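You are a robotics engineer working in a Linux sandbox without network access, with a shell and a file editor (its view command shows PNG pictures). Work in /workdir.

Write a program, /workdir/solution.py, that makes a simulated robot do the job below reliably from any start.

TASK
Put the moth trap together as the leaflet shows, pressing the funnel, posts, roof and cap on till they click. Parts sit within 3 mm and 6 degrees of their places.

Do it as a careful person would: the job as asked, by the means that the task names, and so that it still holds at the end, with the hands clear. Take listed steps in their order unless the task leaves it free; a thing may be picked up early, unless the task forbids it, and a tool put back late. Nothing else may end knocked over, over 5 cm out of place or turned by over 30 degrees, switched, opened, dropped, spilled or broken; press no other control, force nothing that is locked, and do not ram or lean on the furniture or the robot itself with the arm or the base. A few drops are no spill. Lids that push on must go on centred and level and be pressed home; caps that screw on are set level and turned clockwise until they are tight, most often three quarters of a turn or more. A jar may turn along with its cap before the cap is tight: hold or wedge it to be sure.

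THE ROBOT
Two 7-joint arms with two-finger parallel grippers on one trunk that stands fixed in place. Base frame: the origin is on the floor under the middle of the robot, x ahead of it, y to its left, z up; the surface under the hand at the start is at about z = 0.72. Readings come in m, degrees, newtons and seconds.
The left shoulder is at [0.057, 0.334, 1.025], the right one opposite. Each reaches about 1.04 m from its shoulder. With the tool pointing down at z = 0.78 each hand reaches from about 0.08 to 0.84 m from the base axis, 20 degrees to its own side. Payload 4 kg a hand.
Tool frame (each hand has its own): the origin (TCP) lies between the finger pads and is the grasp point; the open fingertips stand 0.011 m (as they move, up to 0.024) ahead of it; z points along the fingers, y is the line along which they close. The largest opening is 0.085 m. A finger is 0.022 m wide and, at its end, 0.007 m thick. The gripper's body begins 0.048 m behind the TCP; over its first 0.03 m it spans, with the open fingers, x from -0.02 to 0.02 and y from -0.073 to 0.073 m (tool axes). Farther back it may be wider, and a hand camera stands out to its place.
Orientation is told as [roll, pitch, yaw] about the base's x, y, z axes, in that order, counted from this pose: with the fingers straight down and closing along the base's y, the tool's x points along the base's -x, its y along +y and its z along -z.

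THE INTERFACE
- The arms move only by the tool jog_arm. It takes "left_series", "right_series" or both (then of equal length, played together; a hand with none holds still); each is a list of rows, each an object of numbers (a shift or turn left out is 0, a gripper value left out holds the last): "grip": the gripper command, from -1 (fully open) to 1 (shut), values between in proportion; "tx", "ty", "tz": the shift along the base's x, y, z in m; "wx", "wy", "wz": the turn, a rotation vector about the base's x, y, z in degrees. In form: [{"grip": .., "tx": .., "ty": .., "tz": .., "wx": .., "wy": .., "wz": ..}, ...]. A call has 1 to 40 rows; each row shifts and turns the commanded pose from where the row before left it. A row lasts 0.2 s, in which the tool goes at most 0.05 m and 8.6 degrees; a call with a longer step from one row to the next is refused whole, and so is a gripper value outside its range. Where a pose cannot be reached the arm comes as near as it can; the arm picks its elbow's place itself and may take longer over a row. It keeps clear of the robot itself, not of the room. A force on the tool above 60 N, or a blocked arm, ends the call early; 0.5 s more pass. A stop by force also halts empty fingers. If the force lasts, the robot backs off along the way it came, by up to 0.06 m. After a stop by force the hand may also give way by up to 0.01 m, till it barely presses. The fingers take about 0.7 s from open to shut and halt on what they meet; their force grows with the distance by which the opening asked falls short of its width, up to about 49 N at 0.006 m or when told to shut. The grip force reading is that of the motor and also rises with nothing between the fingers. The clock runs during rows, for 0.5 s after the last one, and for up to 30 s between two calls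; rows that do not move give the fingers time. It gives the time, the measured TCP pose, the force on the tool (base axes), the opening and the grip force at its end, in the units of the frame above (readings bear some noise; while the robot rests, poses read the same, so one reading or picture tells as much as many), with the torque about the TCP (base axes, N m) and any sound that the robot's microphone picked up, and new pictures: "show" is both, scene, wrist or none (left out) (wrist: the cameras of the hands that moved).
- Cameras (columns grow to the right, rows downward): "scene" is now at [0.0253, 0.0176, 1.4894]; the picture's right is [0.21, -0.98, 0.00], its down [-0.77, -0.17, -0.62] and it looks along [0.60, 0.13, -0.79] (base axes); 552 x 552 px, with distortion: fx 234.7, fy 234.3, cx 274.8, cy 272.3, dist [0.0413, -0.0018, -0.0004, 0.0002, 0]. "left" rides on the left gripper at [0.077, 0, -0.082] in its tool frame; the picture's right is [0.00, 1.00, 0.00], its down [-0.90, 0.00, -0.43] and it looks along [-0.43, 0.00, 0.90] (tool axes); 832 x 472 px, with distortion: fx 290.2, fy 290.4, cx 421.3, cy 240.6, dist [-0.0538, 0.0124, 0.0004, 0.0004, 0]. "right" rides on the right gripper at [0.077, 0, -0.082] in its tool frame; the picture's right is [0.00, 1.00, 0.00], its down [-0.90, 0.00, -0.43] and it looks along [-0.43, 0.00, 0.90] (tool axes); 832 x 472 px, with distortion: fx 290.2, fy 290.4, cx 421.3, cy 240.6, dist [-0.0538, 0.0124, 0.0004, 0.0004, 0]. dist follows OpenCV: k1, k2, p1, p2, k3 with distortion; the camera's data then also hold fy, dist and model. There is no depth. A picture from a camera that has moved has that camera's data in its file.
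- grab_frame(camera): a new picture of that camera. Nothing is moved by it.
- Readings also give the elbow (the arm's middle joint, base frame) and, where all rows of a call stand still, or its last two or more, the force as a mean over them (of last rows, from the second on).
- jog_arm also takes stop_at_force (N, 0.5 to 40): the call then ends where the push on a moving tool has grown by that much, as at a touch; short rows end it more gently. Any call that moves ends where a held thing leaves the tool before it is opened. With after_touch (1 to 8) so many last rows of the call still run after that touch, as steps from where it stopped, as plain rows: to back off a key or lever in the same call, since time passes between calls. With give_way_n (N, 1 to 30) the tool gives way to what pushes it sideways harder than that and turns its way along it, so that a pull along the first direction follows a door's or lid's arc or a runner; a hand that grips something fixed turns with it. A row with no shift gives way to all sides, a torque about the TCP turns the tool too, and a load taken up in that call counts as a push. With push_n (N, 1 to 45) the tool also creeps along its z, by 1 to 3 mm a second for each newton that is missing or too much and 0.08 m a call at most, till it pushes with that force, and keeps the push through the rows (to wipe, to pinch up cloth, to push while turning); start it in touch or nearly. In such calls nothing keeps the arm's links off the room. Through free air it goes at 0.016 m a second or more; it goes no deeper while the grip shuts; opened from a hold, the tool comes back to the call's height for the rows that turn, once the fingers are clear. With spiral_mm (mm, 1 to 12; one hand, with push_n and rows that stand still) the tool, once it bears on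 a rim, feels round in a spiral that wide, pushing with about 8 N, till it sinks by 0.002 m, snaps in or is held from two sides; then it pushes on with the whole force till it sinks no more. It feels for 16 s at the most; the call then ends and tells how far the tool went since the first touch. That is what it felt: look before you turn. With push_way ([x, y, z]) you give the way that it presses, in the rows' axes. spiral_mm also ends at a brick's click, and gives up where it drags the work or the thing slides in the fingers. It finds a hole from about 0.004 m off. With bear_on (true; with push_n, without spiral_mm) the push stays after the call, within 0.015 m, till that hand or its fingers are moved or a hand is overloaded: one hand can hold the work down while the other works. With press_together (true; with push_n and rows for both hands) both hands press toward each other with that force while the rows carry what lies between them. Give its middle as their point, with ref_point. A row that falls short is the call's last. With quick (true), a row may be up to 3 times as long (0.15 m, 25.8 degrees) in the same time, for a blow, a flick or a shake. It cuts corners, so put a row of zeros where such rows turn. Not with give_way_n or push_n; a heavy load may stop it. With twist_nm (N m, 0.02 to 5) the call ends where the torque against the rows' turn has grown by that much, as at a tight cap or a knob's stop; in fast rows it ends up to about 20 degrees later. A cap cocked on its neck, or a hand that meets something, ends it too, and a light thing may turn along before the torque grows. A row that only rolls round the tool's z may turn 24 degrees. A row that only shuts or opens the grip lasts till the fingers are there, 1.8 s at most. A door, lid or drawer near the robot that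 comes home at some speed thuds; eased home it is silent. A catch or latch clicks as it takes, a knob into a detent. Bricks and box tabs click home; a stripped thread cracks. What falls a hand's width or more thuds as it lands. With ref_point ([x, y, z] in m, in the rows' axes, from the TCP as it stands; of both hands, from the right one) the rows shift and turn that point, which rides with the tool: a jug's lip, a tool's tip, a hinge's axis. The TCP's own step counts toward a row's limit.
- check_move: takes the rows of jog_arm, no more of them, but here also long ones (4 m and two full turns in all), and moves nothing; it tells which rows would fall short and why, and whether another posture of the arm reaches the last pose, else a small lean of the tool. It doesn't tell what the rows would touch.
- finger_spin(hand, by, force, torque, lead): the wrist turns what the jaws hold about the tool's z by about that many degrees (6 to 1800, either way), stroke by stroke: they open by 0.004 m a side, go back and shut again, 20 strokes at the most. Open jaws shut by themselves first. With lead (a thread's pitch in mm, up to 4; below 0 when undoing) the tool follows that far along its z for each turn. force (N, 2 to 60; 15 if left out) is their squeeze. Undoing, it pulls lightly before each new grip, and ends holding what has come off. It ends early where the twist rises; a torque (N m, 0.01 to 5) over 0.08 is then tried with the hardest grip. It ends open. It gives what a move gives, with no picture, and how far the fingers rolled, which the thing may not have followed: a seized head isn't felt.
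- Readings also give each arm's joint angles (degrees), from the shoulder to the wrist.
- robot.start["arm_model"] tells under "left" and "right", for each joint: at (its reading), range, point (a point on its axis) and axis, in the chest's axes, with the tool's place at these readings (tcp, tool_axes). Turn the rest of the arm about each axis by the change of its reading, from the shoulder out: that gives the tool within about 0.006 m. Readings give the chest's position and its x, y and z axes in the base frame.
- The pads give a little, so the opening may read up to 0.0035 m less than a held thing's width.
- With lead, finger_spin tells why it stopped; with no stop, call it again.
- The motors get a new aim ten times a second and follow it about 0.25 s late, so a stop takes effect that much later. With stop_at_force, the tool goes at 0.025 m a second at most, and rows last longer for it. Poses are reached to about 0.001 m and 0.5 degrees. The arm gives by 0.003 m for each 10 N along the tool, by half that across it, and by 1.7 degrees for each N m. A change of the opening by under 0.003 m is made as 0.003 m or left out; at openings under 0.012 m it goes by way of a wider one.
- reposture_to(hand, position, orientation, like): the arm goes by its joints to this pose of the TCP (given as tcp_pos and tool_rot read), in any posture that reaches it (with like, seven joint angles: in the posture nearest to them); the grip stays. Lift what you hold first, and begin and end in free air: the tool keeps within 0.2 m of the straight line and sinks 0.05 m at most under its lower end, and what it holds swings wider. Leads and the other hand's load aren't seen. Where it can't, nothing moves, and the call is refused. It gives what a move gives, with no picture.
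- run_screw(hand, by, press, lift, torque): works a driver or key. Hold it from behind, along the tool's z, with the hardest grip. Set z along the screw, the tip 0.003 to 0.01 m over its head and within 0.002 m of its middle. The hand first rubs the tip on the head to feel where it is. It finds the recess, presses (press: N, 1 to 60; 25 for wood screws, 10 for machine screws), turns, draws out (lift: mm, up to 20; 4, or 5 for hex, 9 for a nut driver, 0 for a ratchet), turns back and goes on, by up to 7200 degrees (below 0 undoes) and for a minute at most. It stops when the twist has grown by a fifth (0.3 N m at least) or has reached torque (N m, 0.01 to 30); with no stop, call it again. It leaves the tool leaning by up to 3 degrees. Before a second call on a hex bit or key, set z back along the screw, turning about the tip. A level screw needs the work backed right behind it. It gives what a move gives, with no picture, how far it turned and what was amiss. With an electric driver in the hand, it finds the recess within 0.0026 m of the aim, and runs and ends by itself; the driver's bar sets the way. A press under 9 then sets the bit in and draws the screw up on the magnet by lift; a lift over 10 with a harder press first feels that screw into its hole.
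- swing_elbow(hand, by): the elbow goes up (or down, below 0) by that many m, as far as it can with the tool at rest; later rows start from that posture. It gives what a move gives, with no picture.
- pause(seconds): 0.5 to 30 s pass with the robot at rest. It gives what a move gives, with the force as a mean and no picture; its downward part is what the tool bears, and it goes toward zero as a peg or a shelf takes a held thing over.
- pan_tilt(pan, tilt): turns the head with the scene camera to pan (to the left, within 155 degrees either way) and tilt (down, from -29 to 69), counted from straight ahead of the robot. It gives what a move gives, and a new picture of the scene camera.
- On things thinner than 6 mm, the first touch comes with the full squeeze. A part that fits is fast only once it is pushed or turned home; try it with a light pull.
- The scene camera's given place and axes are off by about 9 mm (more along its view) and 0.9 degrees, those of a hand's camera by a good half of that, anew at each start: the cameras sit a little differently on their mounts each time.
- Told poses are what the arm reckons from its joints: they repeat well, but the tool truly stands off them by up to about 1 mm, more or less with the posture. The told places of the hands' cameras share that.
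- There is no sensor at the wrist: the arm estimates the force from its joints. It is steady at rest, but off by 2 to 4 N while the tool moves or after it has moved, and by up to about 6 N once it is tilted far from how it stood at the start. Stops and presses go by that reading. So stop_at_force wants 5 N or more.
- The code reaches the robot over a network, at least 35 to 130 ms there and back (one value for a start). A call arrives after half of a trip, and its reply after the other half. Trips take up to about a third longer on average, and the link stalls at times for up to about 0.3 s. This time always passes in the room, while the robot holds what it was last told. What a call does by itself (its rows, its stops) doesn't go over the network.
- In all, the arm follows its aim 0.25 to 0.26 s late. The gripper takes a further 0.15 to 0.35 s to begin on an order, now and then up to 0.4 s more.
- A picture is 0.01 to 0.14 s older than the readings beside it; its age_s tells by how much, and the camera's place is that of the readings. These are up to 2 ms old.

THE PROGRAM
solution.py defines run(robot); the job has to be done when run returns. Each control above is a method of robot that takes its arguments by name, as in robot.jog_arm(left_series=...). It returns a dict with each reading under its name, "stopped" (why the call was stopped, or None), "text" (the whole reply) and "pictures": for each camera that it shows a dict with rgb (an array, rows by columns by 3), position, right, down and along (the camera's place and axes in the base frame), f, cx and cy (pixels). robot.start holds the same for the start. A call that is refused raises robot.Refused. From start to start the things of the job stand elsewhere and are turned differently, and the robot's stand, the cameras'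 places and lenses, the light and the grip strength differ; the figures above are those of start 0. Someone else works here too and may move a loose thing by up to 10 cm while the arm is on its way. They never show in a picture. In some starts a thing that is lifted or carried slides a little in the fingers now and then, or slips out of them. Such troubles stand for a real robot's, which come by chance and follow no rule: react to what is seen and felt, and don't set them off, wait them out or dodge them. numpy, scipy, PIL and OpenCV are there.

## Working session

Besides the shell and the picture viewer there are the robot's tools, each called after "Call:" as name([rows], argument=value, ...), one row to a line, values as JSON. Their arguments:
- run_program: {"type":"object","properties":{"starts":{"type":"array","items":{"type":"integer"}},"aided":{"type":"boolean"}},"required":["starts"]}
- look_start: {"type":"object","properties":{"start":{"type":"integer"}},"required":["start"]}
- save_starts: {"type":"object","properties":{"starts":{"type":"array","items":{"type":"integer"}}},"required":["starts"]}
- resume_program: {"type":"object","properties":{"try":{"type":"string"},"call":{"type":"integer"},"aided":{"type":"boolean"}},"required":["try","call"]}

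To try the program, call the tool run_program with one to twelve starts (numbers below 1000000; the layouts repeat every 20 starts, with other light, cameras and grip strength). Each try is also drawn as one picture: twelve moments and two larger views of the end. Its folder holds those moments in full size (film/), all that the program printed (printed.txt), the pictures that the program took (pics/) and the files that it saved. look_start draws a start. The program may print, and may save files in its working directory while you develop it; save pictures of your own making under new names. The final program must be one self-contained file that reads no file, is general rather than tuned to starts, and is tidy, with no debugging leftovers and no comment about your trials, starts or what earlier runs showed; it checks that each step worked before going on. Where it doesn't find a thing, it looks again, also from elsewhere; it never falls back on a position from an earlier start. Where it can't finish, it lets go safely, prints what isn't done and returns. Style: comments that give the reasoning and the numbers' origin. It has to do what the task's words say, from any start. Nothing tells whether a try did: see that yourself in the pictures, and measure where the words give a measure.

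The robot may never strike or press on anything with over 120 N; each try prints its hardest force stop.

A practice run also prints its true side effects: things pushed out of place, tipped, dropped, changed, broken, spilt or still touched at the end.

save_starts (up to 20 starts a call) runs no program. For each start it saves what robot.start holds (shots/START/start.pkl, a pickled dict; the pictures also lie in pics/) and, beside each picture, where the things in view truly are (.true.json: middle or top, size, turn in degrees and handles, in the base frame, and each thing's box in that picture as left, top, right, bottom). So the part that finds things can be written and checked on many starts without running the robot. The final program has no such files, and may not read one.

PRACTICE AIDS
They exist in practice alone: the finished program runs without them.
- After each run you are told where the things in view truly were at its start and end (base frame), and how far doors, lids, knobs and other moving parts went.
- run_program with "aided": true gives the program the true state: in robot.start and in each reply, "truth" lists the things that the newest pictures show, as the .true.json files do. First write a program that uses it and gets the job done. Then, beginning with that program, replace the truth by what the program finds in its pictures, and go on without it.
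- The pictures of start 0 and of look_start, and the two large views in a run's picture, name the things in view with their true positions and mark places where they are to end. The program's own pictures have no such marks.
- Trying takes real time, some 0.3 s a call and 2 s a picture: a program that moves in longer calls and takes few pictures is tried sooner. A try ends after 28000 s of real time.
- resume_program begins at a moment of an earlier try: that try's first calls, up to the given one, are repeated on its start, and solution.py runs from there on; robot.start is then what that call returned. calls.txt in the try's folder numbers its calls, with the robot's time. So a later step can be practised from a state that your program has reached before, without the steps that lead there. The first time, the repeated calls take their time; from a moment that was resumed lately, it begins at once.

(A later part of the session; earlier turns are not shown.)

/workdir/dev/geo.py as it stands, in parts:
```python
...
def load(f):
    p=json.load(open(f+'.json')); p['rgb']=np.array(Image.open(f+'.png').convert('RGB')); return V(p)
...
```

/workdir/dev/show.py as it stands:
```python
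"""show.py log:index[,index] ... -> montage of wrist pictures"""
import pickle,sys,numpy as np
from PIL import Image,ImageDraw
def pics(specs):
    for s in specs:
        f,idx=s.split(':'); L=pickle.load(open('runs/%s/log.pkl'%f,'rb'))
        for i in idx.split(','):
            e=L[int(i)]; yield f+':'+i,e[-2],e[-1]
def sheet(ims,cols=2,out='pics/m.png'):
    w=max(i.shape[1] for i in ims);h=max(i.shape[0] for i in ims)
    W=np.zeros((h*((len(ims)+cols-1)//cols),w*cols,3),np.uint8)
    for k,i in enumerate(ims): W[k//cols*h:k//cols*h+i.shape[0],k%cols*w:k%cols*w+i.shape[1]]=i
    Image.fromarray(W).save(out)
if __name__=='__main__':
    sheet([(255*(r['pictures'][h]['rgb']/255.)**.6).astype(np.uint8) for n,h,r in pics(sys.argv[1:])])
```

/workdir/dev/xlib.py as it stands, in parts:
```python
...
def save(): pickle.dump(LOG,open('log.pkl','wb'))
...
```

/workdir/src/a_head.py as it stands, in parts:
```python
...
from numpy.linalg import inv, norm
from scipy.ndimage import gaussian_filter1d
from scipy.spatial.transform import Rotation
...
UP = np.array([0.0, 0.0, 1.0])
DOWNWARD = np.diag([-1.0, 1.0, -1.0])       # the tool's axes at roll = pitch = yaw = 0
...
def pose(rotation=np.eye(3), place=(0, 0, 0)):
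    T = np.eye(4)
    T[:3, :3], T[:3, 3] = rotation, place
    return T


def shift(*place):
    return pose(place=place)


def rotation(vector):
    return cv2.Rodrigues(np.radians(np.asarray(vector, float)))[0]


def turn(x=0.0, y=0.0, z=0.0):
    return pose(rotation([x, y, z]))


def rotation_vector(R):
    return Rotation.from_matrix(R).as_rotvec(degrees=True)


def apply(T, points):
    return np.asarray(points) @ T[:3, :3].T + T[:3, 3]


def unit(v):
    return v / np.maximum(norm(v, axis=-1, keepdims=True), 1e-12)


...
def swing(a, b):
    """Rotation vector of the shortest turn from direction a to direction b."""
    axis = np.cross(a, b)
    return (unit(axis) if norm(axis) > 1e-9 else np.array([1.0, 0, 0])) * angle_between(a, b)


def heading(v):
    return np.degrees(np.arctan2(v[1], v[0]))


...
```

View /workdir/pics/m.png

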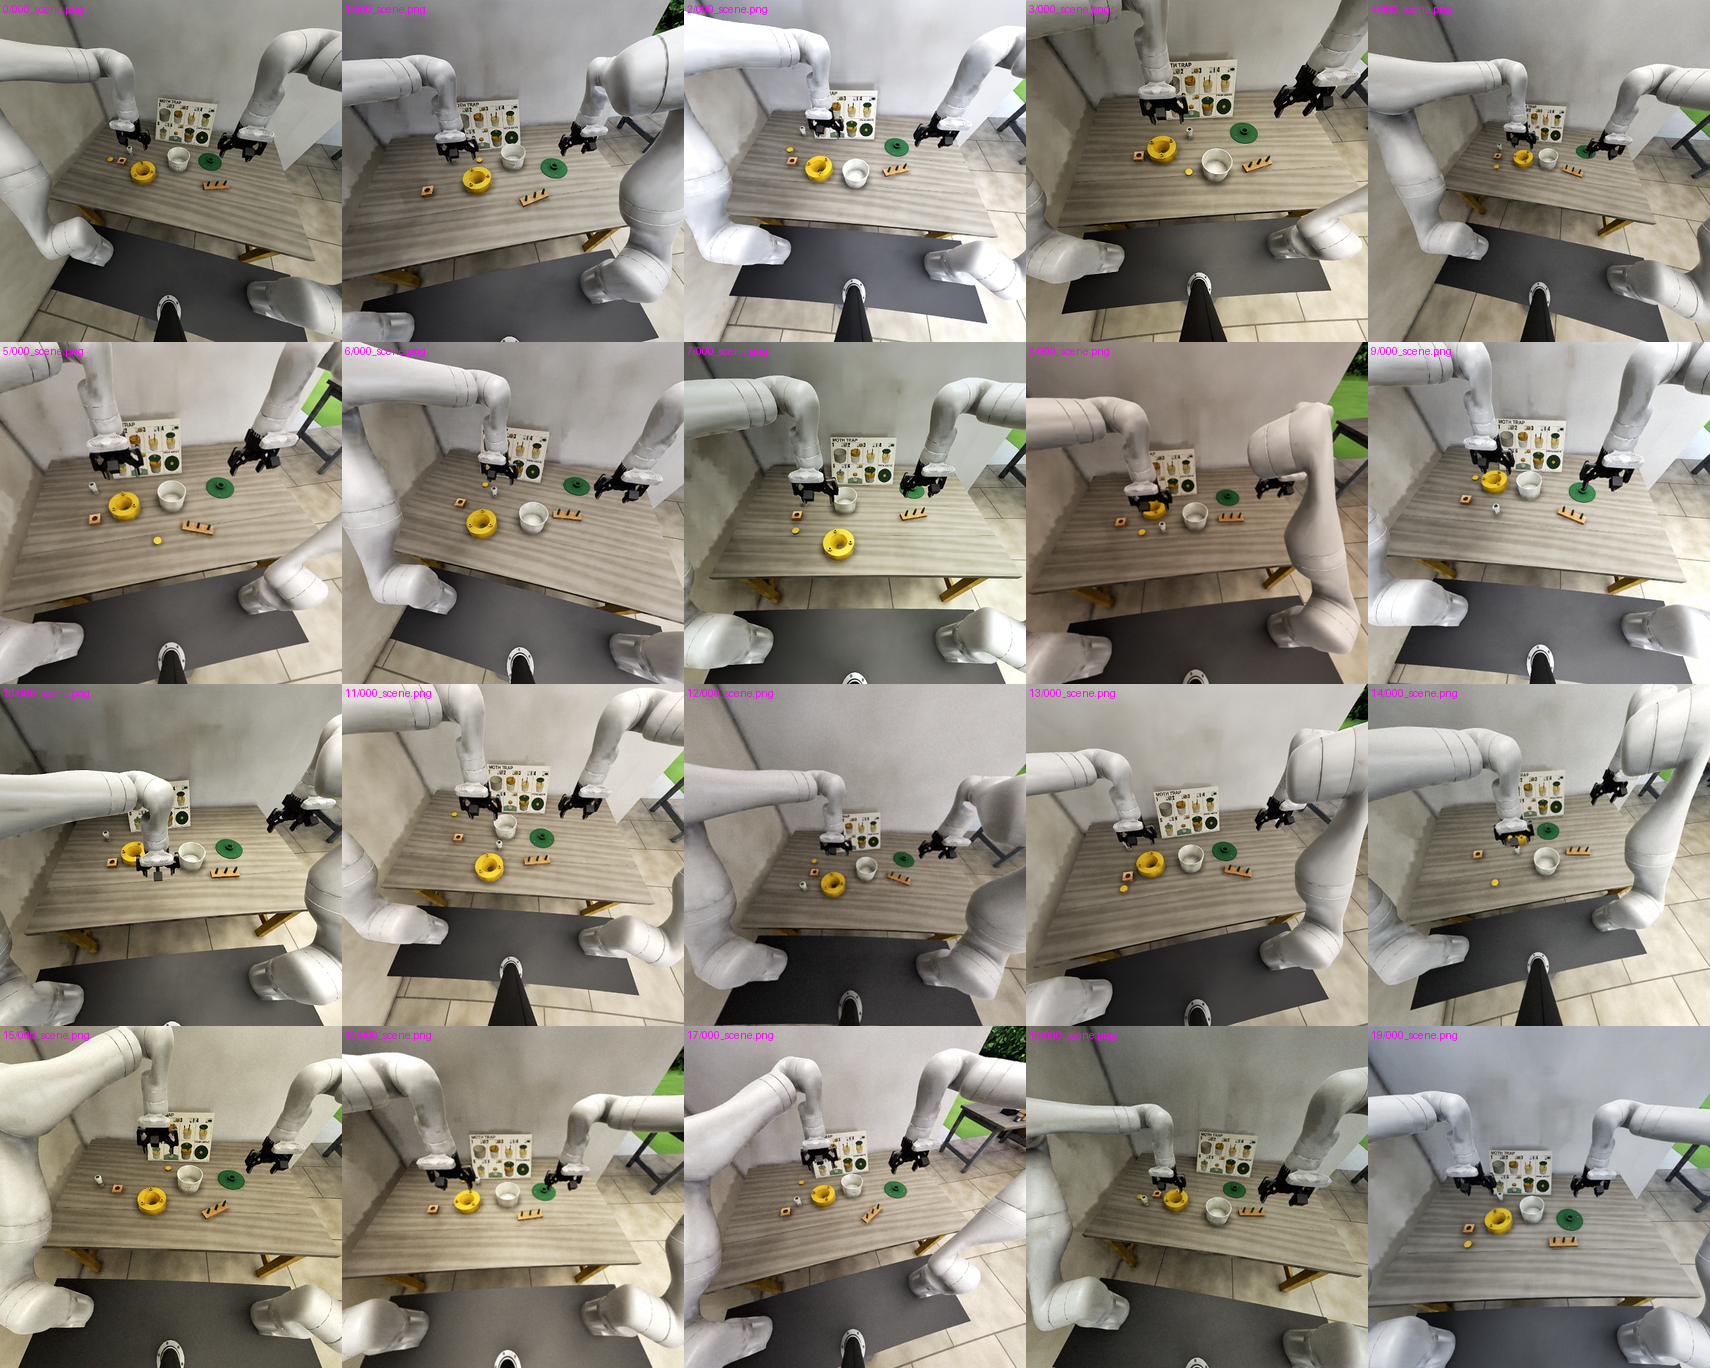

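```bash
cd /workdir && python - <<'E'
import pickle,json,numpy as np,cv2,glob
from PIL import Image
import matplotlib
E
python - <<'E'
import pickle,json,numpy as np,cv2,glob,collections
from PIL import Image
H=collections.defaultdict(lambda:np.zeros((100,180)))
meds=[]
for i in range(20):
  for h in('left','right'):
    rgb=np.array(Image.open(f'/workdir/shots/{i}/pics/000_{h}.png').convert('RGB')).astype(np.float32)
    mx=rgb.max(2);ok=(mx>50)&(rgb.min(2)>.6*mx);m=np.median(rgb[ok],0);meds.append(m)
    b=cv2.GaussianBlur(rgb*(128/m).astype(np.float32),(0,0),.7);hsv=cv2.cvtColor(b,cv2.COLOR_RGB2HSV)
    for t in json.load(open(f'/workdir/shots/{i}/pics/000_{h}.true.json'))['things']:
        l,u,r,d=t['box'];c=hsv[max(u,0):d,max(l,0):r].reshape(-1,3);c=c[c[:,2]>30]
        H[t['name']]+=np.histogram2d(c[:,1],c[:,0],bins=(100,180),range=((0,1),(0,180)))[0]
meds=np.array(meds);print(meds.min(0),meds.max(0),(meds[:,0]/meds[:,2]).min(),(meds[:,0]/meds[:,2]).max())
ims=[]
for n in['trap funnel','cage cap','post rack','cage stand','trap roof','trap post','lure cage','trap bucket']:
    a=np.log1p(H[n]/H[n].sum()*1e5);a=cv2.resize((255*np.clip(a/6,0,1)).astype(np.uint8),None,fx=3,fy=3,interpolation=0);a=cv2.applyColorMap(a,cv2.COLORMAP_INFERNO)[...,::-1].copy()
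    for x in range(0,180,20): a[:,x*3]=90;cv2.putText(a,str(x),(x*3,295),0,.4,(255,255,255))
    for y in range(0,100,10): a[y*3]=90
    cv2.putText(a,n,(300,20),0,.6,(0,255,255));ims.append(a)
Image.fromarray(np.vstack([np.hstack(ims[i:i+2]) for i in range(0,8,2)])).save('/workdir/pics/m.png')
E
```

```text
Traceback (most recent call last):
  File "<stdin>", line 3, in <module>
ModuleNotFoundError: No module named 'matplotlib'
Traceback (most recent call last):
  File "<stdin>", line 11, in <module>
KeyError: 'box'
```

View /workdir/pics/m.png

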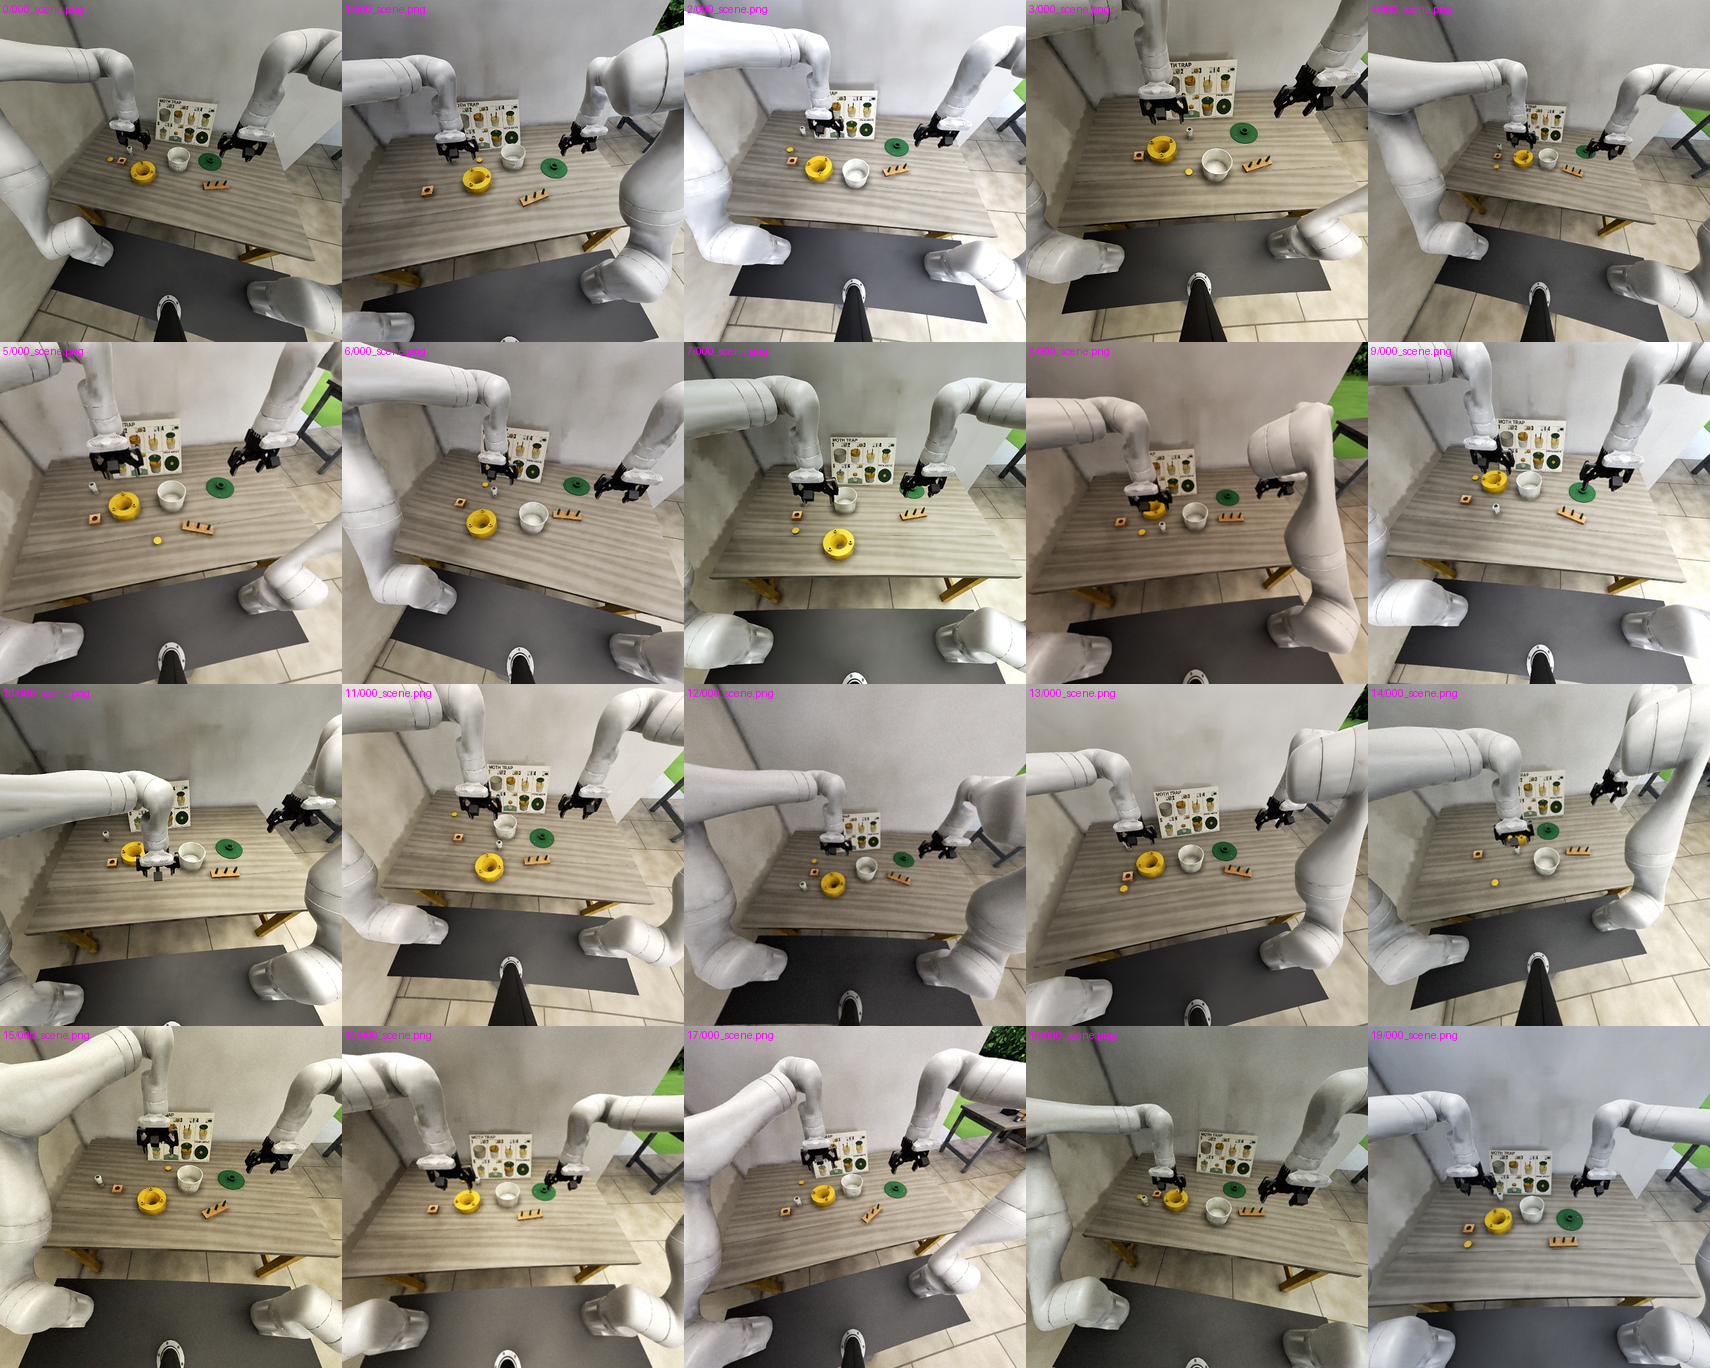

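```bash
cd /workdir && python - <<'E'
import pickle,json,numpy as np,cv2,glob,collections
from PIL import Image
H=collections.defaultdict(lambda:np.zeros((100,180)))
meds=[]
for i in range(20):
  for h in('left','right'):
    rgb=np.array(Image.open(f'/workdir/shots/{i}/pics/000_{h}.png').convert('RGB')).astype(np.float32)
    mx=rgb.max(2);ok=(mx>50)&(rgb.min(2)>.6*mx);m=np.median(rgb[ok],0);meds.append(m)
    b=cv2.GaussianBlur(rgb*(128/m).astype(np.float32),(0,0),.7);hsv=cv2.cvtColor(b,cv2.COLOR_RGB2HSV)
    for t in json.load(open(f'/workdir/shots/{i}/pics/000_{h}.true.json'))['things']:
        if 'box' not in t: continue
        l,u,r,d=t['box'];c=hsv[max(u,0):d,max(l,0):r].reshape(-1,3);c=c[c[:,2]>30]
        H[t['name']]+=np.histogram2d(c[:,1],c[:,0],bins=(100,180),range=((0,1),(0,180)))[0]
meds=np.array(meds);print(meds.min(0),meds.max(0),(meds[:,0]/meds[:,2]).min(),(meds[:,0]/meds[:,2]).max())
ims=[]
for n in['trap funnel','cage cap','post rack','cage stand','trap roof','trap post','lure cage','trap bucket']:
    a=np.log1p(H[n]/H[n].sum()*1e5);a=cv2.resize((255*np.clip(a/6,0,1)).astype(np.uint8),None,fx=2,fy=2,interpolation=0);a=cv2.applyColorMap(a,cv2.COLORMAP_INFERNO)[...,::-1].copy()
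    for x in range(0,180,20): a[:,x*2]=90;cv2.putText(a,str(x),(x*2,195),0,.4,(255,255,255))
    for y in range(0,100,10): a[y*2]=90
    cv2.putText(a,n,(200,20),0,.5,(0,255,255));ims.append(a)
Image.fromarray(np.vstack([np.hstack(ims[i:i+2]) for i in range(0,8,2)])).save('/workdir/pics/h.png')
E
```

```text
[116. 112.  92.] [203. 203. 183.] 1.0451127 1.4954954
```

View /workdir/pics/h.png

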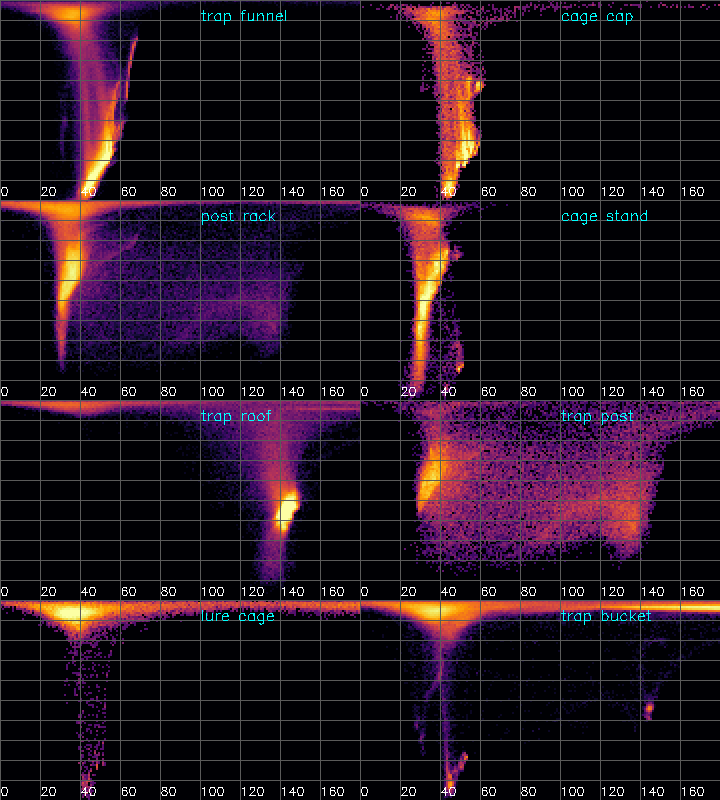

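```bash
cd /workdir && cat > src/b_shapes.py <<'E'

# ------------------------------------------------------------------------------- the parts

YELLOW, GREEN, WHITE, ORANGE, HIDDEN = range(5)


class Shape:
    """Cylinders along the z axis, and the circles that show on their upper faces."""

    def __init__(self, solids, circles=(), symmetry=0, scale=0.001):
        in_metres = np.array([1] + [scale] * 5)
        # colour, x, y, radius, foot, top
        self.solids = np.reshape(solids, (-1, 6)) * in_metres
        # colour, x, y, radius, height, and 1 if it is lighter within or -1 if darker
        self.circles = np.reshape(circles, (-1, 6)) * np.r_[in_metres[:5], 1]
        self.symmetry = symmetry        # the turn after which it looks the same; 0 if round
        self.colour = int(self.solids[-1, 0])
        self.radius, self.height = self.solids[:, 3].max(), self.solids[:, 5].max()

    def joined(self, other, place):
        x, y, z = place
        return Shape(np.r_[self.solids, other.solids + [0, x, y, 0, z, z]],
                     np.r_[self.circles, other.circles + [0, x, y, 0, z, 0]],
                     self.symmetry or other.symmetry, scale=1)

    def entry(self, eye, rays, shrink=0.0):
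        """How far each ray goes until it enters each cylinder; infinity if it passes by."""
        _, x, y, radius, foot, top = self.solids.T
        off, flat, rise = eye[:2] - np.c_[x, y], rays[:, :2], rays[:, 2:] + 1e-12
        a = np.sum(flat ** 2, 1, keepdims=True) + 1e-12
        middle = -flat @ off.T / a
        square = middle ** 2 - (np.sum(off ** 2, 1) - (radius - shrink) ** 2) / a
        half = np.sqrt(np.abs(square))
        ends = (foot + shrink - eye[2]) / rise, (top - shrink - eye[2]) / rise
        near = np.maximum(middle - half, np.minimum(*ends))
        far = np.minimum(middle + half, np.maximum(*ends))
        return np.where((square > 0) & (near < far) & (far > 0), near, np.inf)

    def distance(self, points):
        """From each point to the nearest cylinder; below 0 inside."""
        _, x, y, radius, foot, top = self.solids.T
        out = np.hypot(points[..., :1] - x, points[..., 1:2] - y) - radius
        over = np.maximum(foot - points[..., 2:], points[..., 2:] - top)
        return np.where((out > 0) & (over > 0), np.hypot(out, over), np.maximum(out, over)).min(-1)


# Sizes in mm from the middle of each part's foot, as measured in close pictures of the parts.
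SOCKETS = [59 * rotation([0, 0, angle])[:2, 0] for angle in (0, 120, 240)]
BUCKET = Shape([(WHITE, 0, 0, 66, 0, 96), (WHITE, 0, 0, 72, 96, 100)],
               [(WHITE, 0, 0, 72, 100, 1), (WHITE, 0, 0, 69, 100, -1)])
FUNNEL = Shape([(YELLOW, 0, 0, 76, 0, 55)] + [(YELLOW, *s, 9.5, 55, 68) for s in SOCKETS],
               [(YELLOW, 0, 0, 44, 55, -1)] + [(YELLOW, *s, 4.3, 67, -1) for s in SOCKETS]
               + [(YELLOW, *s, 9.5, 68, 1) for s in SOCKETS], symmetry=120)
POST = Shape([(GREEN, 0, 0, 2.8, 0, 61), (GREEN, 0, 0, 4, 2, 59), (GREEN, 0, 0, 6.5, 12.5, 48.5)])
ROOF = Shape([(GREEN, 0, 0, 81.5, 0, 6), (GREEN, 0, 0, 21, 6, 25)],
             [(GREEN, 0, 0, 21, 25, 1), (GREEN, 0, 0, 13.7, 24, -1)]
             + [(GREEN, *s, 4.6, 6, -1) for s in SOCKETS], symmetry=120)
CAGE = Shape([(WHITE, 0, 0, 13.25, 0, 50), (WHITE, 0, 0, 17.5, 50, 66), (WHITE, 0, 0, 14, 66, 72)],
             [(WHITE, 0, 0, 10.5, 72, -1)])
CAP = Shape([(YELLOW, 0, 0, 18.5, 0, 16)])


class Thing:
    """A shape at a pose. `doubt` holds the likely errors of that pose: three shifts and three
    turns in the axes of `pivot`, or in the base's axes about the thing's middle."""

    def __init__(self, shape, T, doubt=None, pivot=None):
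        self.shape, self.T, self.pivot = shape, T, pivot
        # On the table it may stand anywhere, but its height is off only by the arm's own 1 mm.
        self.doubt = np.array((0.02, 0.02, 0.001, 0.2, 0.2, 10) if doubt is None else doubt)
        self.agreement = self.edges_seen = 0

    @property
    def middle(self):
        return apply(self.T, UP * self.shape.height / 2)

    def distance(self, points):
        return self.shape.distance(apply(inv(self.T), points))

E
cat > src/c_vision.py <<'E'

# ---------------------------------------------------------------------------------- seeing

# Weights of red, green and blue. The first three mixes give every shade of a yellow, green or
# white part about the same value, so that its outline is the only edge. The last three show the
# holes and steps on its faces.
MIXES = np.float32([[0.27, 0, -1], [-1, 0.5, 0], [0.3, 0.4, 0.3],
                    [0.5, 0.5, -0.5], [-1, 1.3, 0], [0.3, 0.4, 0.3]])


def fingertip(gap):
    """How far the fingertips stand ahead of the TCP; the linkage swings them back as it opens."""
    return np.interp(gap, [0, 0.015, 0.04, 0.06, 0.085], [0.0237, 0.024, 0.0223, 0.0189, 0.0107])


class View:
    """A picture from a hand's camera, with the tool's pose at which it was taken."""

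    def __init__(self, picture, hand):
        self.hand, self.tool = hand, hand.tool
        self.focal = np.array([picture['f'], picture['fy']])
        self.centre, self.lens = np.array([picture['cx'], picture['cy']]), picture['dist']
        rgb = picture['rgb'].astype(np.float32)
        self.size = np.array(rgb.shape[1::-1])
        # The table fills most of any picture: making it mid grey takes out the colour cast.
        pale = (rgb.max(2) > 50) & (rgb.min(2) > 0.6 * rgb.max(2))
        rgb = cv2.GaussianBlur(rgb * (128 / np.median(rgb[pale], 0)), (0, 0), 0.6)
        self.mixes = np.moveaxis(rgb @ MIXES.T, 2, 0).copy()
        hue, saturation, _ = cv2.split(cv2.cvtColor(rgb, cv2.COLOR_RGB2HSV))
        self.colours = np.full(hue.shape, WHITE, np.uint8)
        self.colours[(saturation > 0.22) & (hue > 20) & (hue < 65)] = ORANGE
        self.colours[(saturation > 0.3) & (hue > 50 - 14 * saturation) & (hue < 70)] = YELLOW
        self.colours[(saturation > 0.2) & (hue >= 70) & (hue < 170)] = GREEN
        self.hide_fingers(hand.gap)

    @property
    def camera(self):
        return self.tool @ self.hand.mount

    def project(self, points):
        x, y, z = apply(inv(self.camera), points).T
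        x, y = x / np.maximum(z, 0.01), y / np.maximum(z, 0.01)
        k1, k2, p1, p2, _ = self.lens
        r2 = np.minimum(x * x + y * y, 9)
        radial = 1 + k1 * r2 + k2 * r2 * r2
        return np.stack([x * radial + 2 * p1 * x * y + p2 * (r2 + 2 * x * x),
                         y * radial + 2 * p2 * x * y + p1 * (r2 + 2 * y * y)],
                        -1) * self.focal + self.centre

    def rays(self, pixels):
        flat = (np.reshape(pixels, (-1, 1, 2)) - self.centre) / self.focal
        flat = cv2.undistortPoints(flat, np.eye(3), self.lens)[:, 0]
        return unit(np.c_[flat, np.ones(len(flat))] @ self.camera[:3, :3].T)

    def at_height(self, pixel, height):
        ray, eye = self.rays(pixel)[0], self.camera[:3, 3]
        return eye + ray * (height - eye[2]) / ray[2]

    def hide_fingers(self, gap):
        half, tip = gap / 2, fingertip(gap)
        pad = [(0.011, half, tip), (0.011, half + 0.007, tip), (0.008, half + 0.016, tip - 0.005),
               (0.011, half, tip - 0.038), (0.008, half + 0.019, tip - 0.038)]
        links = [(0.014, half + 0.005, tip - 0.034), (0.012, half + 0.039, tip - 0.028),
                 (0.02, half + 0.002, tip - 0.045), (0.02, 0.004, -0.065), (0.02, 0.085, -0.06)]
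        mask = np.zeros_like(self.colours)
        for block, side in itertools.product((pad, links), (1, -1)):
            corners = np.r_[np.multiply(block, (1, side, 1)), np.multiply(block, (-1, side, 1))]
            outline = cv2.convexHull(self.project(apply(self.tool, corners)).astype(np.int32))
            cv2.fillConvexPoly(mask, outline, 1)
        margin = 7 if self.hand.calibrated else 25
        mask = cv2.dilate(mask, np.ones((margin, margin), np.uint8))
        mask[:3] = mask[-3:] = mask[:, :3] = mask[:, -3:] = 1
        self.colours[mask > 0] = HIDDEN

    def index(self, pixels):
        nearest = np.clip(np.rint(pixels), 0, self.size - 1).astype(int)
        return nearest[..., 1], nearest[..., 0]

    def colour_at(self, pixels):
        return self.colours[self.index(pixels)]


class Edges:
    """The edges that a thing ought to show in a view: points on them, and for each the pixel
    direction in which its mix of colours rises."""

    def __init__(self, view, thing, others=(), spacing=0.0025):
        shape, T = thing.shape, thing.T
        eye = apply(inv(T), view.camera[:3, 3])
        points, tangents, colours, radii, signs = self.candidates(shape, eye, spacing)
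        places = apply(T, points)
        pixels = view.project(places)
        along = view.project(apply(T, points + tangents * 1e-4)) - pixels
        normals = unit(along)[:, ::-1] * (1, -1)
        ranges = norm(points - eye, axis=1)

        # The rim or flank of a cylinder is outline only where its colour ends there.
        own = shape.solids[:, 0] == colours[:, None]
        ahead, behind = ((np.isfinite(shape.entry(eye, view.rays(pixels + step * normals)
                                                  @ T[:3, :3])) & own).any(1) for step in (1, -1))
        outline = signs == 0
        keep = ~outline | (ahead != behind)
        # Tangents run anticlockwise, so from above the normals point into their circles.
        normals *= np.where(outline, 2 * ahead - 1, signs)[:, None]
        keep &= outline | (eye[2] > points[:, 2] + 0.2 * ranges)
        keep &= view.colour_at(pixels) != HIDDEN
        keep &= shape.entry(eye, unit(points - eye), 0.0004).min(1) > ranges - 0.003
        for other in others:
            local = inv(other.T)
            origin = apply(local, view.camera[:3, 3])
            rays = unit(apply(local, places) - origin)
            keep &= other.shape.entry(origin, rays, -0.001).min(1) > ranges
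        # The bucket tapers, which cylinders cannot show: only its rim counts.
        keep &= ~(outline & (colours == WHITE) & (radii > 0.05))

        self.places, self.pixels, self.normals = places[keep], pixels[keep], normals[keep]
        self.colours, self.outline = colours[keep], outline[keep]
        self.mix = self.colours + 3 * ~self.outline
        self.sizes = (radii / ranges * view.focal[0])[keep]
        # A white flank may be lighter or darker than what lies behind it.
        self.either_way = self.outline & (self.colours == WHITE)

    @staticmethod
    def candidates(shape, eye, spacing):
        """Points on all circles, rims and flanks, with tangent, colour, radius and sign."""
        rows = []

        def add(colour, x, y, radius, z, sign, angles, upright):
            c, s, z = np.broadcast_arrays(np.cos(angles), np.sin(angles), z)
            tangent = (0 * c, 0 * c, 1 + 0 * c) if upright else (-s, c, 0 * c)
            rows.append(np.stack(np.broadcast_arrays(x + radius * c, y + radius * s, z, *tangent,
                                                     colour, radius, sign), 1))

        rims = [(*solid[:4], z, 0) for solid in shape.solids for z in solid[4:]]
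        for circle in [*shape.circles, *rims]:
            count = int(np.clip(2 * np.pi * circle[3], 16 * 0.0025, 120 * 0.0025) / spacing)
            add(*circle, np.arange(count) * 2 * np.pi / count, False)
        for colour, x, y, radius, foot, top in shape.solids:
            away = np.hypot(eye[0] - x, eye[1] - y)
            for side in (1, -1) if away > 1.2 * radius else ():
                angle = np.arctan2(eye[1] - y, eye[0] - x) + side * np.arccos(radius / away)
                add(colour, x, y, radius, np.arange(foot + 0.001, top, spacing), 0, angle, True)
        rows = np.concatenate(rows)
        return rows[:, :3], rows[:, 3:6], rows[:, 6].astype(int), rows[:, 7], rows[:, 8]

    def misfit(self, view, reach):
        """Pixels along each normal to the real edge; NaN where there is none within reach."""
        steps = np.arange(-reach - 2, reach + 2.1, 0.5)
        line = self.pixels[:, None] + self.normals[:, None] * steps[:, None]
        across = self.normals[:, None, ::-1] * (1, -1)
        profile = sum(map_coordinates(view.mixes, np.broadcast_arrays(
            self.mix[:, None], *np.moveaxis(line + k * across, 2, 0)[::-1]), order=1)
            for k in (-1, 0, 1)) / 3
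        slope = 2 * gaussian_filter1d(profile, 1.2, order=1, mode='nearest')
        slope = np.where(self.either_way[:, None], np.abs(slope), slope)
        before, here, after = slope[:, :-2], slope[:, 1:-1], slope[:, 2:]
        nearness = 1 - 0.7 * (steps[1:-1] / np.clip(self.sizes, 2, reach)[:, None]) ** 2
        # 2.5 grey levels a pixel is above both the grain and the figure of the wood.
        peak = (here > 2.5) & (here >= before) & (here > after) & (nearness > 0.2)
        peak &= view.colour_at(line[:, 1:-1]) != HIDDEN
        inside = view.colour_at(line[:, 1:-1] + 2.5 * self.normals[:, None])
        peak &= (inside == self.colours[:, None]) | ~self.outline[:, None]
        best = np.arange(len(line)), np.argmax(here * nearness * peak, 1)
        a, b, c = before[best], here[best], after[best]
        found = steps[1:-1][best[1]] + 0.25 * (a - c) / np.minimum(a - 2 * b + c, -1e-6)
        return np.where(peak[best], found, np.nan)

    def best_shift(self, view, reach):
        """Slide the edges over the picture: how well they fit at best (0 to 1), and where."""
        steps = np.arange(-reach, reach + 1, 2 if reach > 8 else 1)
        shifts = np.stack(np.meshgrid(steps, steps), -1).reshape(-1, 2)
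        some = slice(None, None, 1 + len(self.pixels) // 150)
        pixels, normals = self.pixels[some, None] + shifts, self.normals[some, None]
        high, low = view.index(pixels + 2 * normals), view.index(pixels - 2 * normals)
        rise = view.mixes[(self.mix[some, None], *high)] - view.mixes[(self.mix[some, None], *low)]
        rise = np.where(self.either_way[some, None], np.abs(rise), rise)
        rise *= (view.colours[high] == self.colours[some, None]) | ~self.outline[some, None]
        rise *= (view.colours[high] != HIDDEN) & (view.colours[low] != HIDDEN)
        scores = np.tanh(rise / 30).mean(0)
        return scores.max(), shifts[scores.argmax()]


def displaced(T, step, pivot):
    return pivot @ pose(rotation(step[3:]), step[:3]) @ inv(pivot) @ T


def adjust(things, views, reaches=(4, 2.5, 2), mount_of=None):
    """Move the things, and the given hand's camera on its mount, until their edges fit the
    pictures. Each pose is drawn back to where it began as far as its doubt warrants."""
    pivots = [shift(*t.middle) if t.pivot is None else t.pivot for t in things]
    # The mount is off by some 5 mm and 0.5 degrees (task); blur moves edges by part of a pixel.
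    mount_doubt = np.repeat([0.005, 0.5], 3) * (1 if mount_of else 1e-5)
    doubt = np.concatenate([t.doubt for t in things] + [mount_doubt, np.full(6, 0.3)])
    total = np.zeros(len(doubt))

    def leverage(places, pull, frame):
        torque = np.radians(np.cross(places - frame[:3, 3], pull))
        return np.c_[pull @ frame[:3, :3], torque @ frame[:3, :3]]

    for reach in reaches:
        rows, misfits, owners = [], [], []
        for view, (k, thing) in itertools.product(views, enumerate(things)):
            edges = Edges(view, thing, [t for t in things if t is not thing])
            pull = np.stack([np.sum((view.project(edges.places + nudge) - edges.pixels)
                                    * edges.normals, 1) for nudge in np.eye(3) * 1e-5], 1) * 1e5
            row = np.zeros((len(pull), len(doubt)))
            row[:, 6 * k:6 * k + 6] = leverage(edges.places, pull, pivots[k])
            row[:, -12:-6] = -leverage(edges.places, pull, view.camera)
            row[:, -6:] = np.eye(6)[edges.mix]
            rows.append(row)
            misfits.append(edges.misfit(view, reach) - total[-6:][edges.mix])
            owners.append(np.full(len(row), k))
        rows, misfits, owners = map(np.concatenate, (rows, misfits, owners))
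        J, e = rows[np.isfinite(misfits)] * doubt, misfits[np.isfinite(misfits)]
        step = np.zeros(len(doubt))
        for tolerance in np.geomspace(2 * reach, reach / 4, 8):
            # Stray edges lose their weight; a good one counts as true to half a pixel.
            weight = 1 / (1 + ((e - J @ step) / tolerance) ** 2) / 0.5 ** 2
            step = np.linalg.solve(J.T * weight @ J + np.eye(len(doubt)),
                                   J.T * weight @ e - total / doubt)
        step *= doubt
        total += step
        for k, thing in enumerate(things):
            thing.T = displaced(thing.T, step[6 * k:6 * k + 6], pivots[k])
            fits = np.abs(np.nan_to_num(misfits - rows @ step, nan=9))[owners == k] < 1
            thing.edges_seen, thing.agreement = fits.sum(), fits.sum() / max(len(fits), 1)
        if mount_of:
            mount_of.mount = displaced(mount_of.mount, step[-12:-6], mount_of.mount)


def slid(view, thing, reach, others=()):
    """The thing's best score within `reach` pixels, and the level pose that has it."""
    edges = Edges(view, thing, others, spacing=0.004)
    if len(edges.pixels) < 15:
        return 0.0, thing.T
    score, offset = edges.best_shift(view, reach)
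    place = edges.places.mean(0)
    return score, shift(*view.at_height(view.project(place) + offset, place[2]) - place) @ thing.T

E
sed -i 's/^from scipy.ndimage import gaussian_filter1d/from scipy.ndimage import gaussian_filter1d, map_coordinates/' src/a_head.py
cat > dev/off.py <<'E'
"""offline helpers: exec the sources, make Views from logged replies, draw"""
import glob,pickle,json,sys,time
sys.path.insert(0,'/workdir/dev')
for f in sorted(glob.glob('/workdir/src/*.py')): exec(compile(open(f).read(),f,'exec'))
from PIL import Image
from show import sheet
np.set_printoptions(precision=4,suppress=True,linewidth=200)
NOMINAL=pose(np.c_[[0,1,0],[-np.cos(.44454),0,-np.sin(.44454)],[-np.sin(.44454),0,np.cos(.44454)]],(.077,0,-.082))
class FakeHand:
    def __init__(s,side): s.side=side; s.mount=NOMINAL.copy(); s.calibrated=False
    def view(s,r):
        h=s.side
        s.tool=pose(Rotation.from_euler('xyz',r[h+'_tool_rot'],degrees=True).as_matrix()@DOWNWARD,r[h+'_tcp_pos']); s.gap=r[h+'_finger_gap']
        v=View(r['pictures'][h],s); v.rgb=r['pictures'][h]['rgb']; v.truth=r.get('truth'); return v
NAMES={'trap bucket':BUCKET,'trap funnel':FUNNEL,'trap post':POST,'trap roof':ROOF,'lure cage':CAGE,'cage cap':CAP}
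def true_things(truth,name=None):
    return [Thing(NAMES[t['name']],shift(*t['centre'][:2],t['foot_top_z'][0])@turn(z=t['yaw']+90)) for t in truth if t['name'] in NAMES and name in(None,t['name'])]
def draw(v,things,box=None,sc=2,mask=True,gamma=.7):
    E=[Edges(v,t,[o for o in things if o is not t]) for t in things]
    if box is None: box=(0,0,832,472)
    elif box=='auto':
        A=np.concatenate([e.pixels for e in E]); box=np.r_[A.min(0)-15,A.max(0)+15].astype(int)
    rgb=(255*(v.rgb/255)**gamma).astype(np.uint8)
    if mask:
        m=(v.colours==HIDDEN).astype(np.uint8); rgb[(cv2.dilate(m,np.ones((3,3),np.uint8))-m)>0]=(0,120,255)
    im=np.array(Image.fromarray(rgb).crop(tuple(box)).resize((int((box[2]-box[0])*sc),int((box[3]-box[1])*sc)),Image.BICUBIC))
    for e in E:
        for p,m in zip(e.pixels,e.misfit(v,2)):
            q=(p-box[:2]+.5)*sc-.5
            cv2.circle(im,tuple((q*16).astype(int)),int(8*max(sc,1.5)**.7),(255,0,255) if not np.isfinite(m) else (255,0,0) if abs(m)>1 else (0,0,255),-1,cv2.LINE_AA,4)
    return im
def desc(T): return '%s yaw %.2f tilt %s'%(T[:3,3]*1000,heading(T[:3,0]),swing(UP,T[:3,2])[:2].round(2))
E
cat > dev/t1.py <<'E'
exec(open('/workdir/dev/off.py').read())
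L=pickle.load(open('runs/011_start1/log.pkl','rb'))
ims=[]
for side in('left','right'):
    H=FakeHand(side); V=[H.view(r) for h,r in L if h==side]
    tr={t['name']:t for v in V for t in v.truth}
    T=[t for n in('trap bucket','trap funnel','trap roof') for t in true_things([tr[n]])]
    t0=time.time(); adjust(T,V,(12,8,5,3,2,2),mount_of=H); print('time',time.time()-t0)
    d=inv(NOMINAL)@H.mount; print(side,d[:3,3]*1000,rotation_vector(d[:3,:3]))
    for t,n in zip(T,('trap bucket','trap funnel','trap roof')): print(desc(t.T),t.agreement,t.edges_seen,tr[n]['centre'],tr[n]['yaw']+90)
    H.calibrated=True; V=[H.view(r) for h,r in L if h==side]
    S=[t for n in('trap post','lure cage','cage cap') for t in true_things(V[1].truth,n)]
    for t in S: a=t.T[:3,3].copy(); adjust([t],V); print(desc(t.T),a,t.agreement,t.edges_seen)
    ims.append(draw(V[1],T+S,sc=2))
sheet(ims,1)
E
python dev/t1.py
```

```text
time 0.27452826499938965
left [ 1.6141 -4.4321 -6.3088] [-0.1816 -0.2521  0.0702]
[ 726.7894 -156.7115  719.826 ] yaw -23.28 tilt [-0.1  0.1] 0.9946666666666667 373 [0.73, -0.154, 0.77] -23.0
[606.6309  65.2428 719.1218] yaw 25.66 tilt [ 0.2 -0.1] 0.7255639097744361 772 [0.61, 0.067, 0.754] 26.0
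[ 644.2034 -397.4853  720.9356] yaw -65.74 tilt [0.3  0.05] 0.9003690036900369 488 [0.649, -0.396, 0.733] -65.0
[ 440.3125 -170.6175  727.8079] yaw 13.95 tilt [-0.03  0.01] [ 0.444 -0.169  0.727] 0.6595744680851063 124
[ 452.2722 -219.1494  727.9372] yaw 14.02 tilt [-0.01 -0.02] [ 0.456 -0.218  0.727] 0.5885416666666666 113
[ 464.2539 -267.6487  727.9357] yaw 13.26 tilt [-0.04 -0.1 ] [ 0.468 -0.266  0.727] 0.5960591133004927 121
[788.7327 207.5956 720.126 ] yaw -147.91 tilt [-0.01 -0.08] [0.792 0.211 0.72 ] 0.7251461988304093 124
[776.2211  50.4135 720.0301] yaw 24.00 tilt [-0.01  0.03] [0.78  0.053 0.72 ] 0.8521739130434782 98
time 0.272475004196167
right [ 1.1591 -0.7814  2.2058] [-0.0122  0.0803 -0.2949]
[ 729.8333 -151.4932  720.0388] yaw -22.95 tilt [-0.18  0.28] 0.9072164948453608 264 [0.73, -0.154, 0.77] -23.0
[608.723   69.3423 719.6447] yaw 25.88 tilt [-0.28  0.21] 0.9095634095634095 875 [0.61, 0.067, 0.754] 26.0
[ 648.2892 -393.5305  720.4179] yaw -65.30 tilt [0.34 0.35] 0.9379194630872483 559 [0.649, -0.396, 0.733] -65.0
[ 444.2051 -167.3553  728.9141] yaw 14.00 tilt [ 0.1  -0.08] [ 0.444 -0.169  0.727] 0.8260869565217391 114
[ 456.2303 -215.8468  728.8052] yaw 14.02 tilt [ 0.11 -0.05] [ 0.456 -0.218  0.727] 0.56353591160221 102
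[ 468.4361 -264.5086  728.0031] yaw 14.01 tilt [-0.07 -0.15] [ 0.468 -0.266  0.727] 0.7 154
[790.3301 213.1168 720.325 ] yaw -147.33 tilt [-0.03 -0.19] [0.792 0.211 0.72 ] 0.8078291814946619 227
[779.1093  54.9032 719.5912] yaw 24.00 tilt [-0.03  0.04] [0.78  0.053 0.72 ] 0.8774193548387097 136
```

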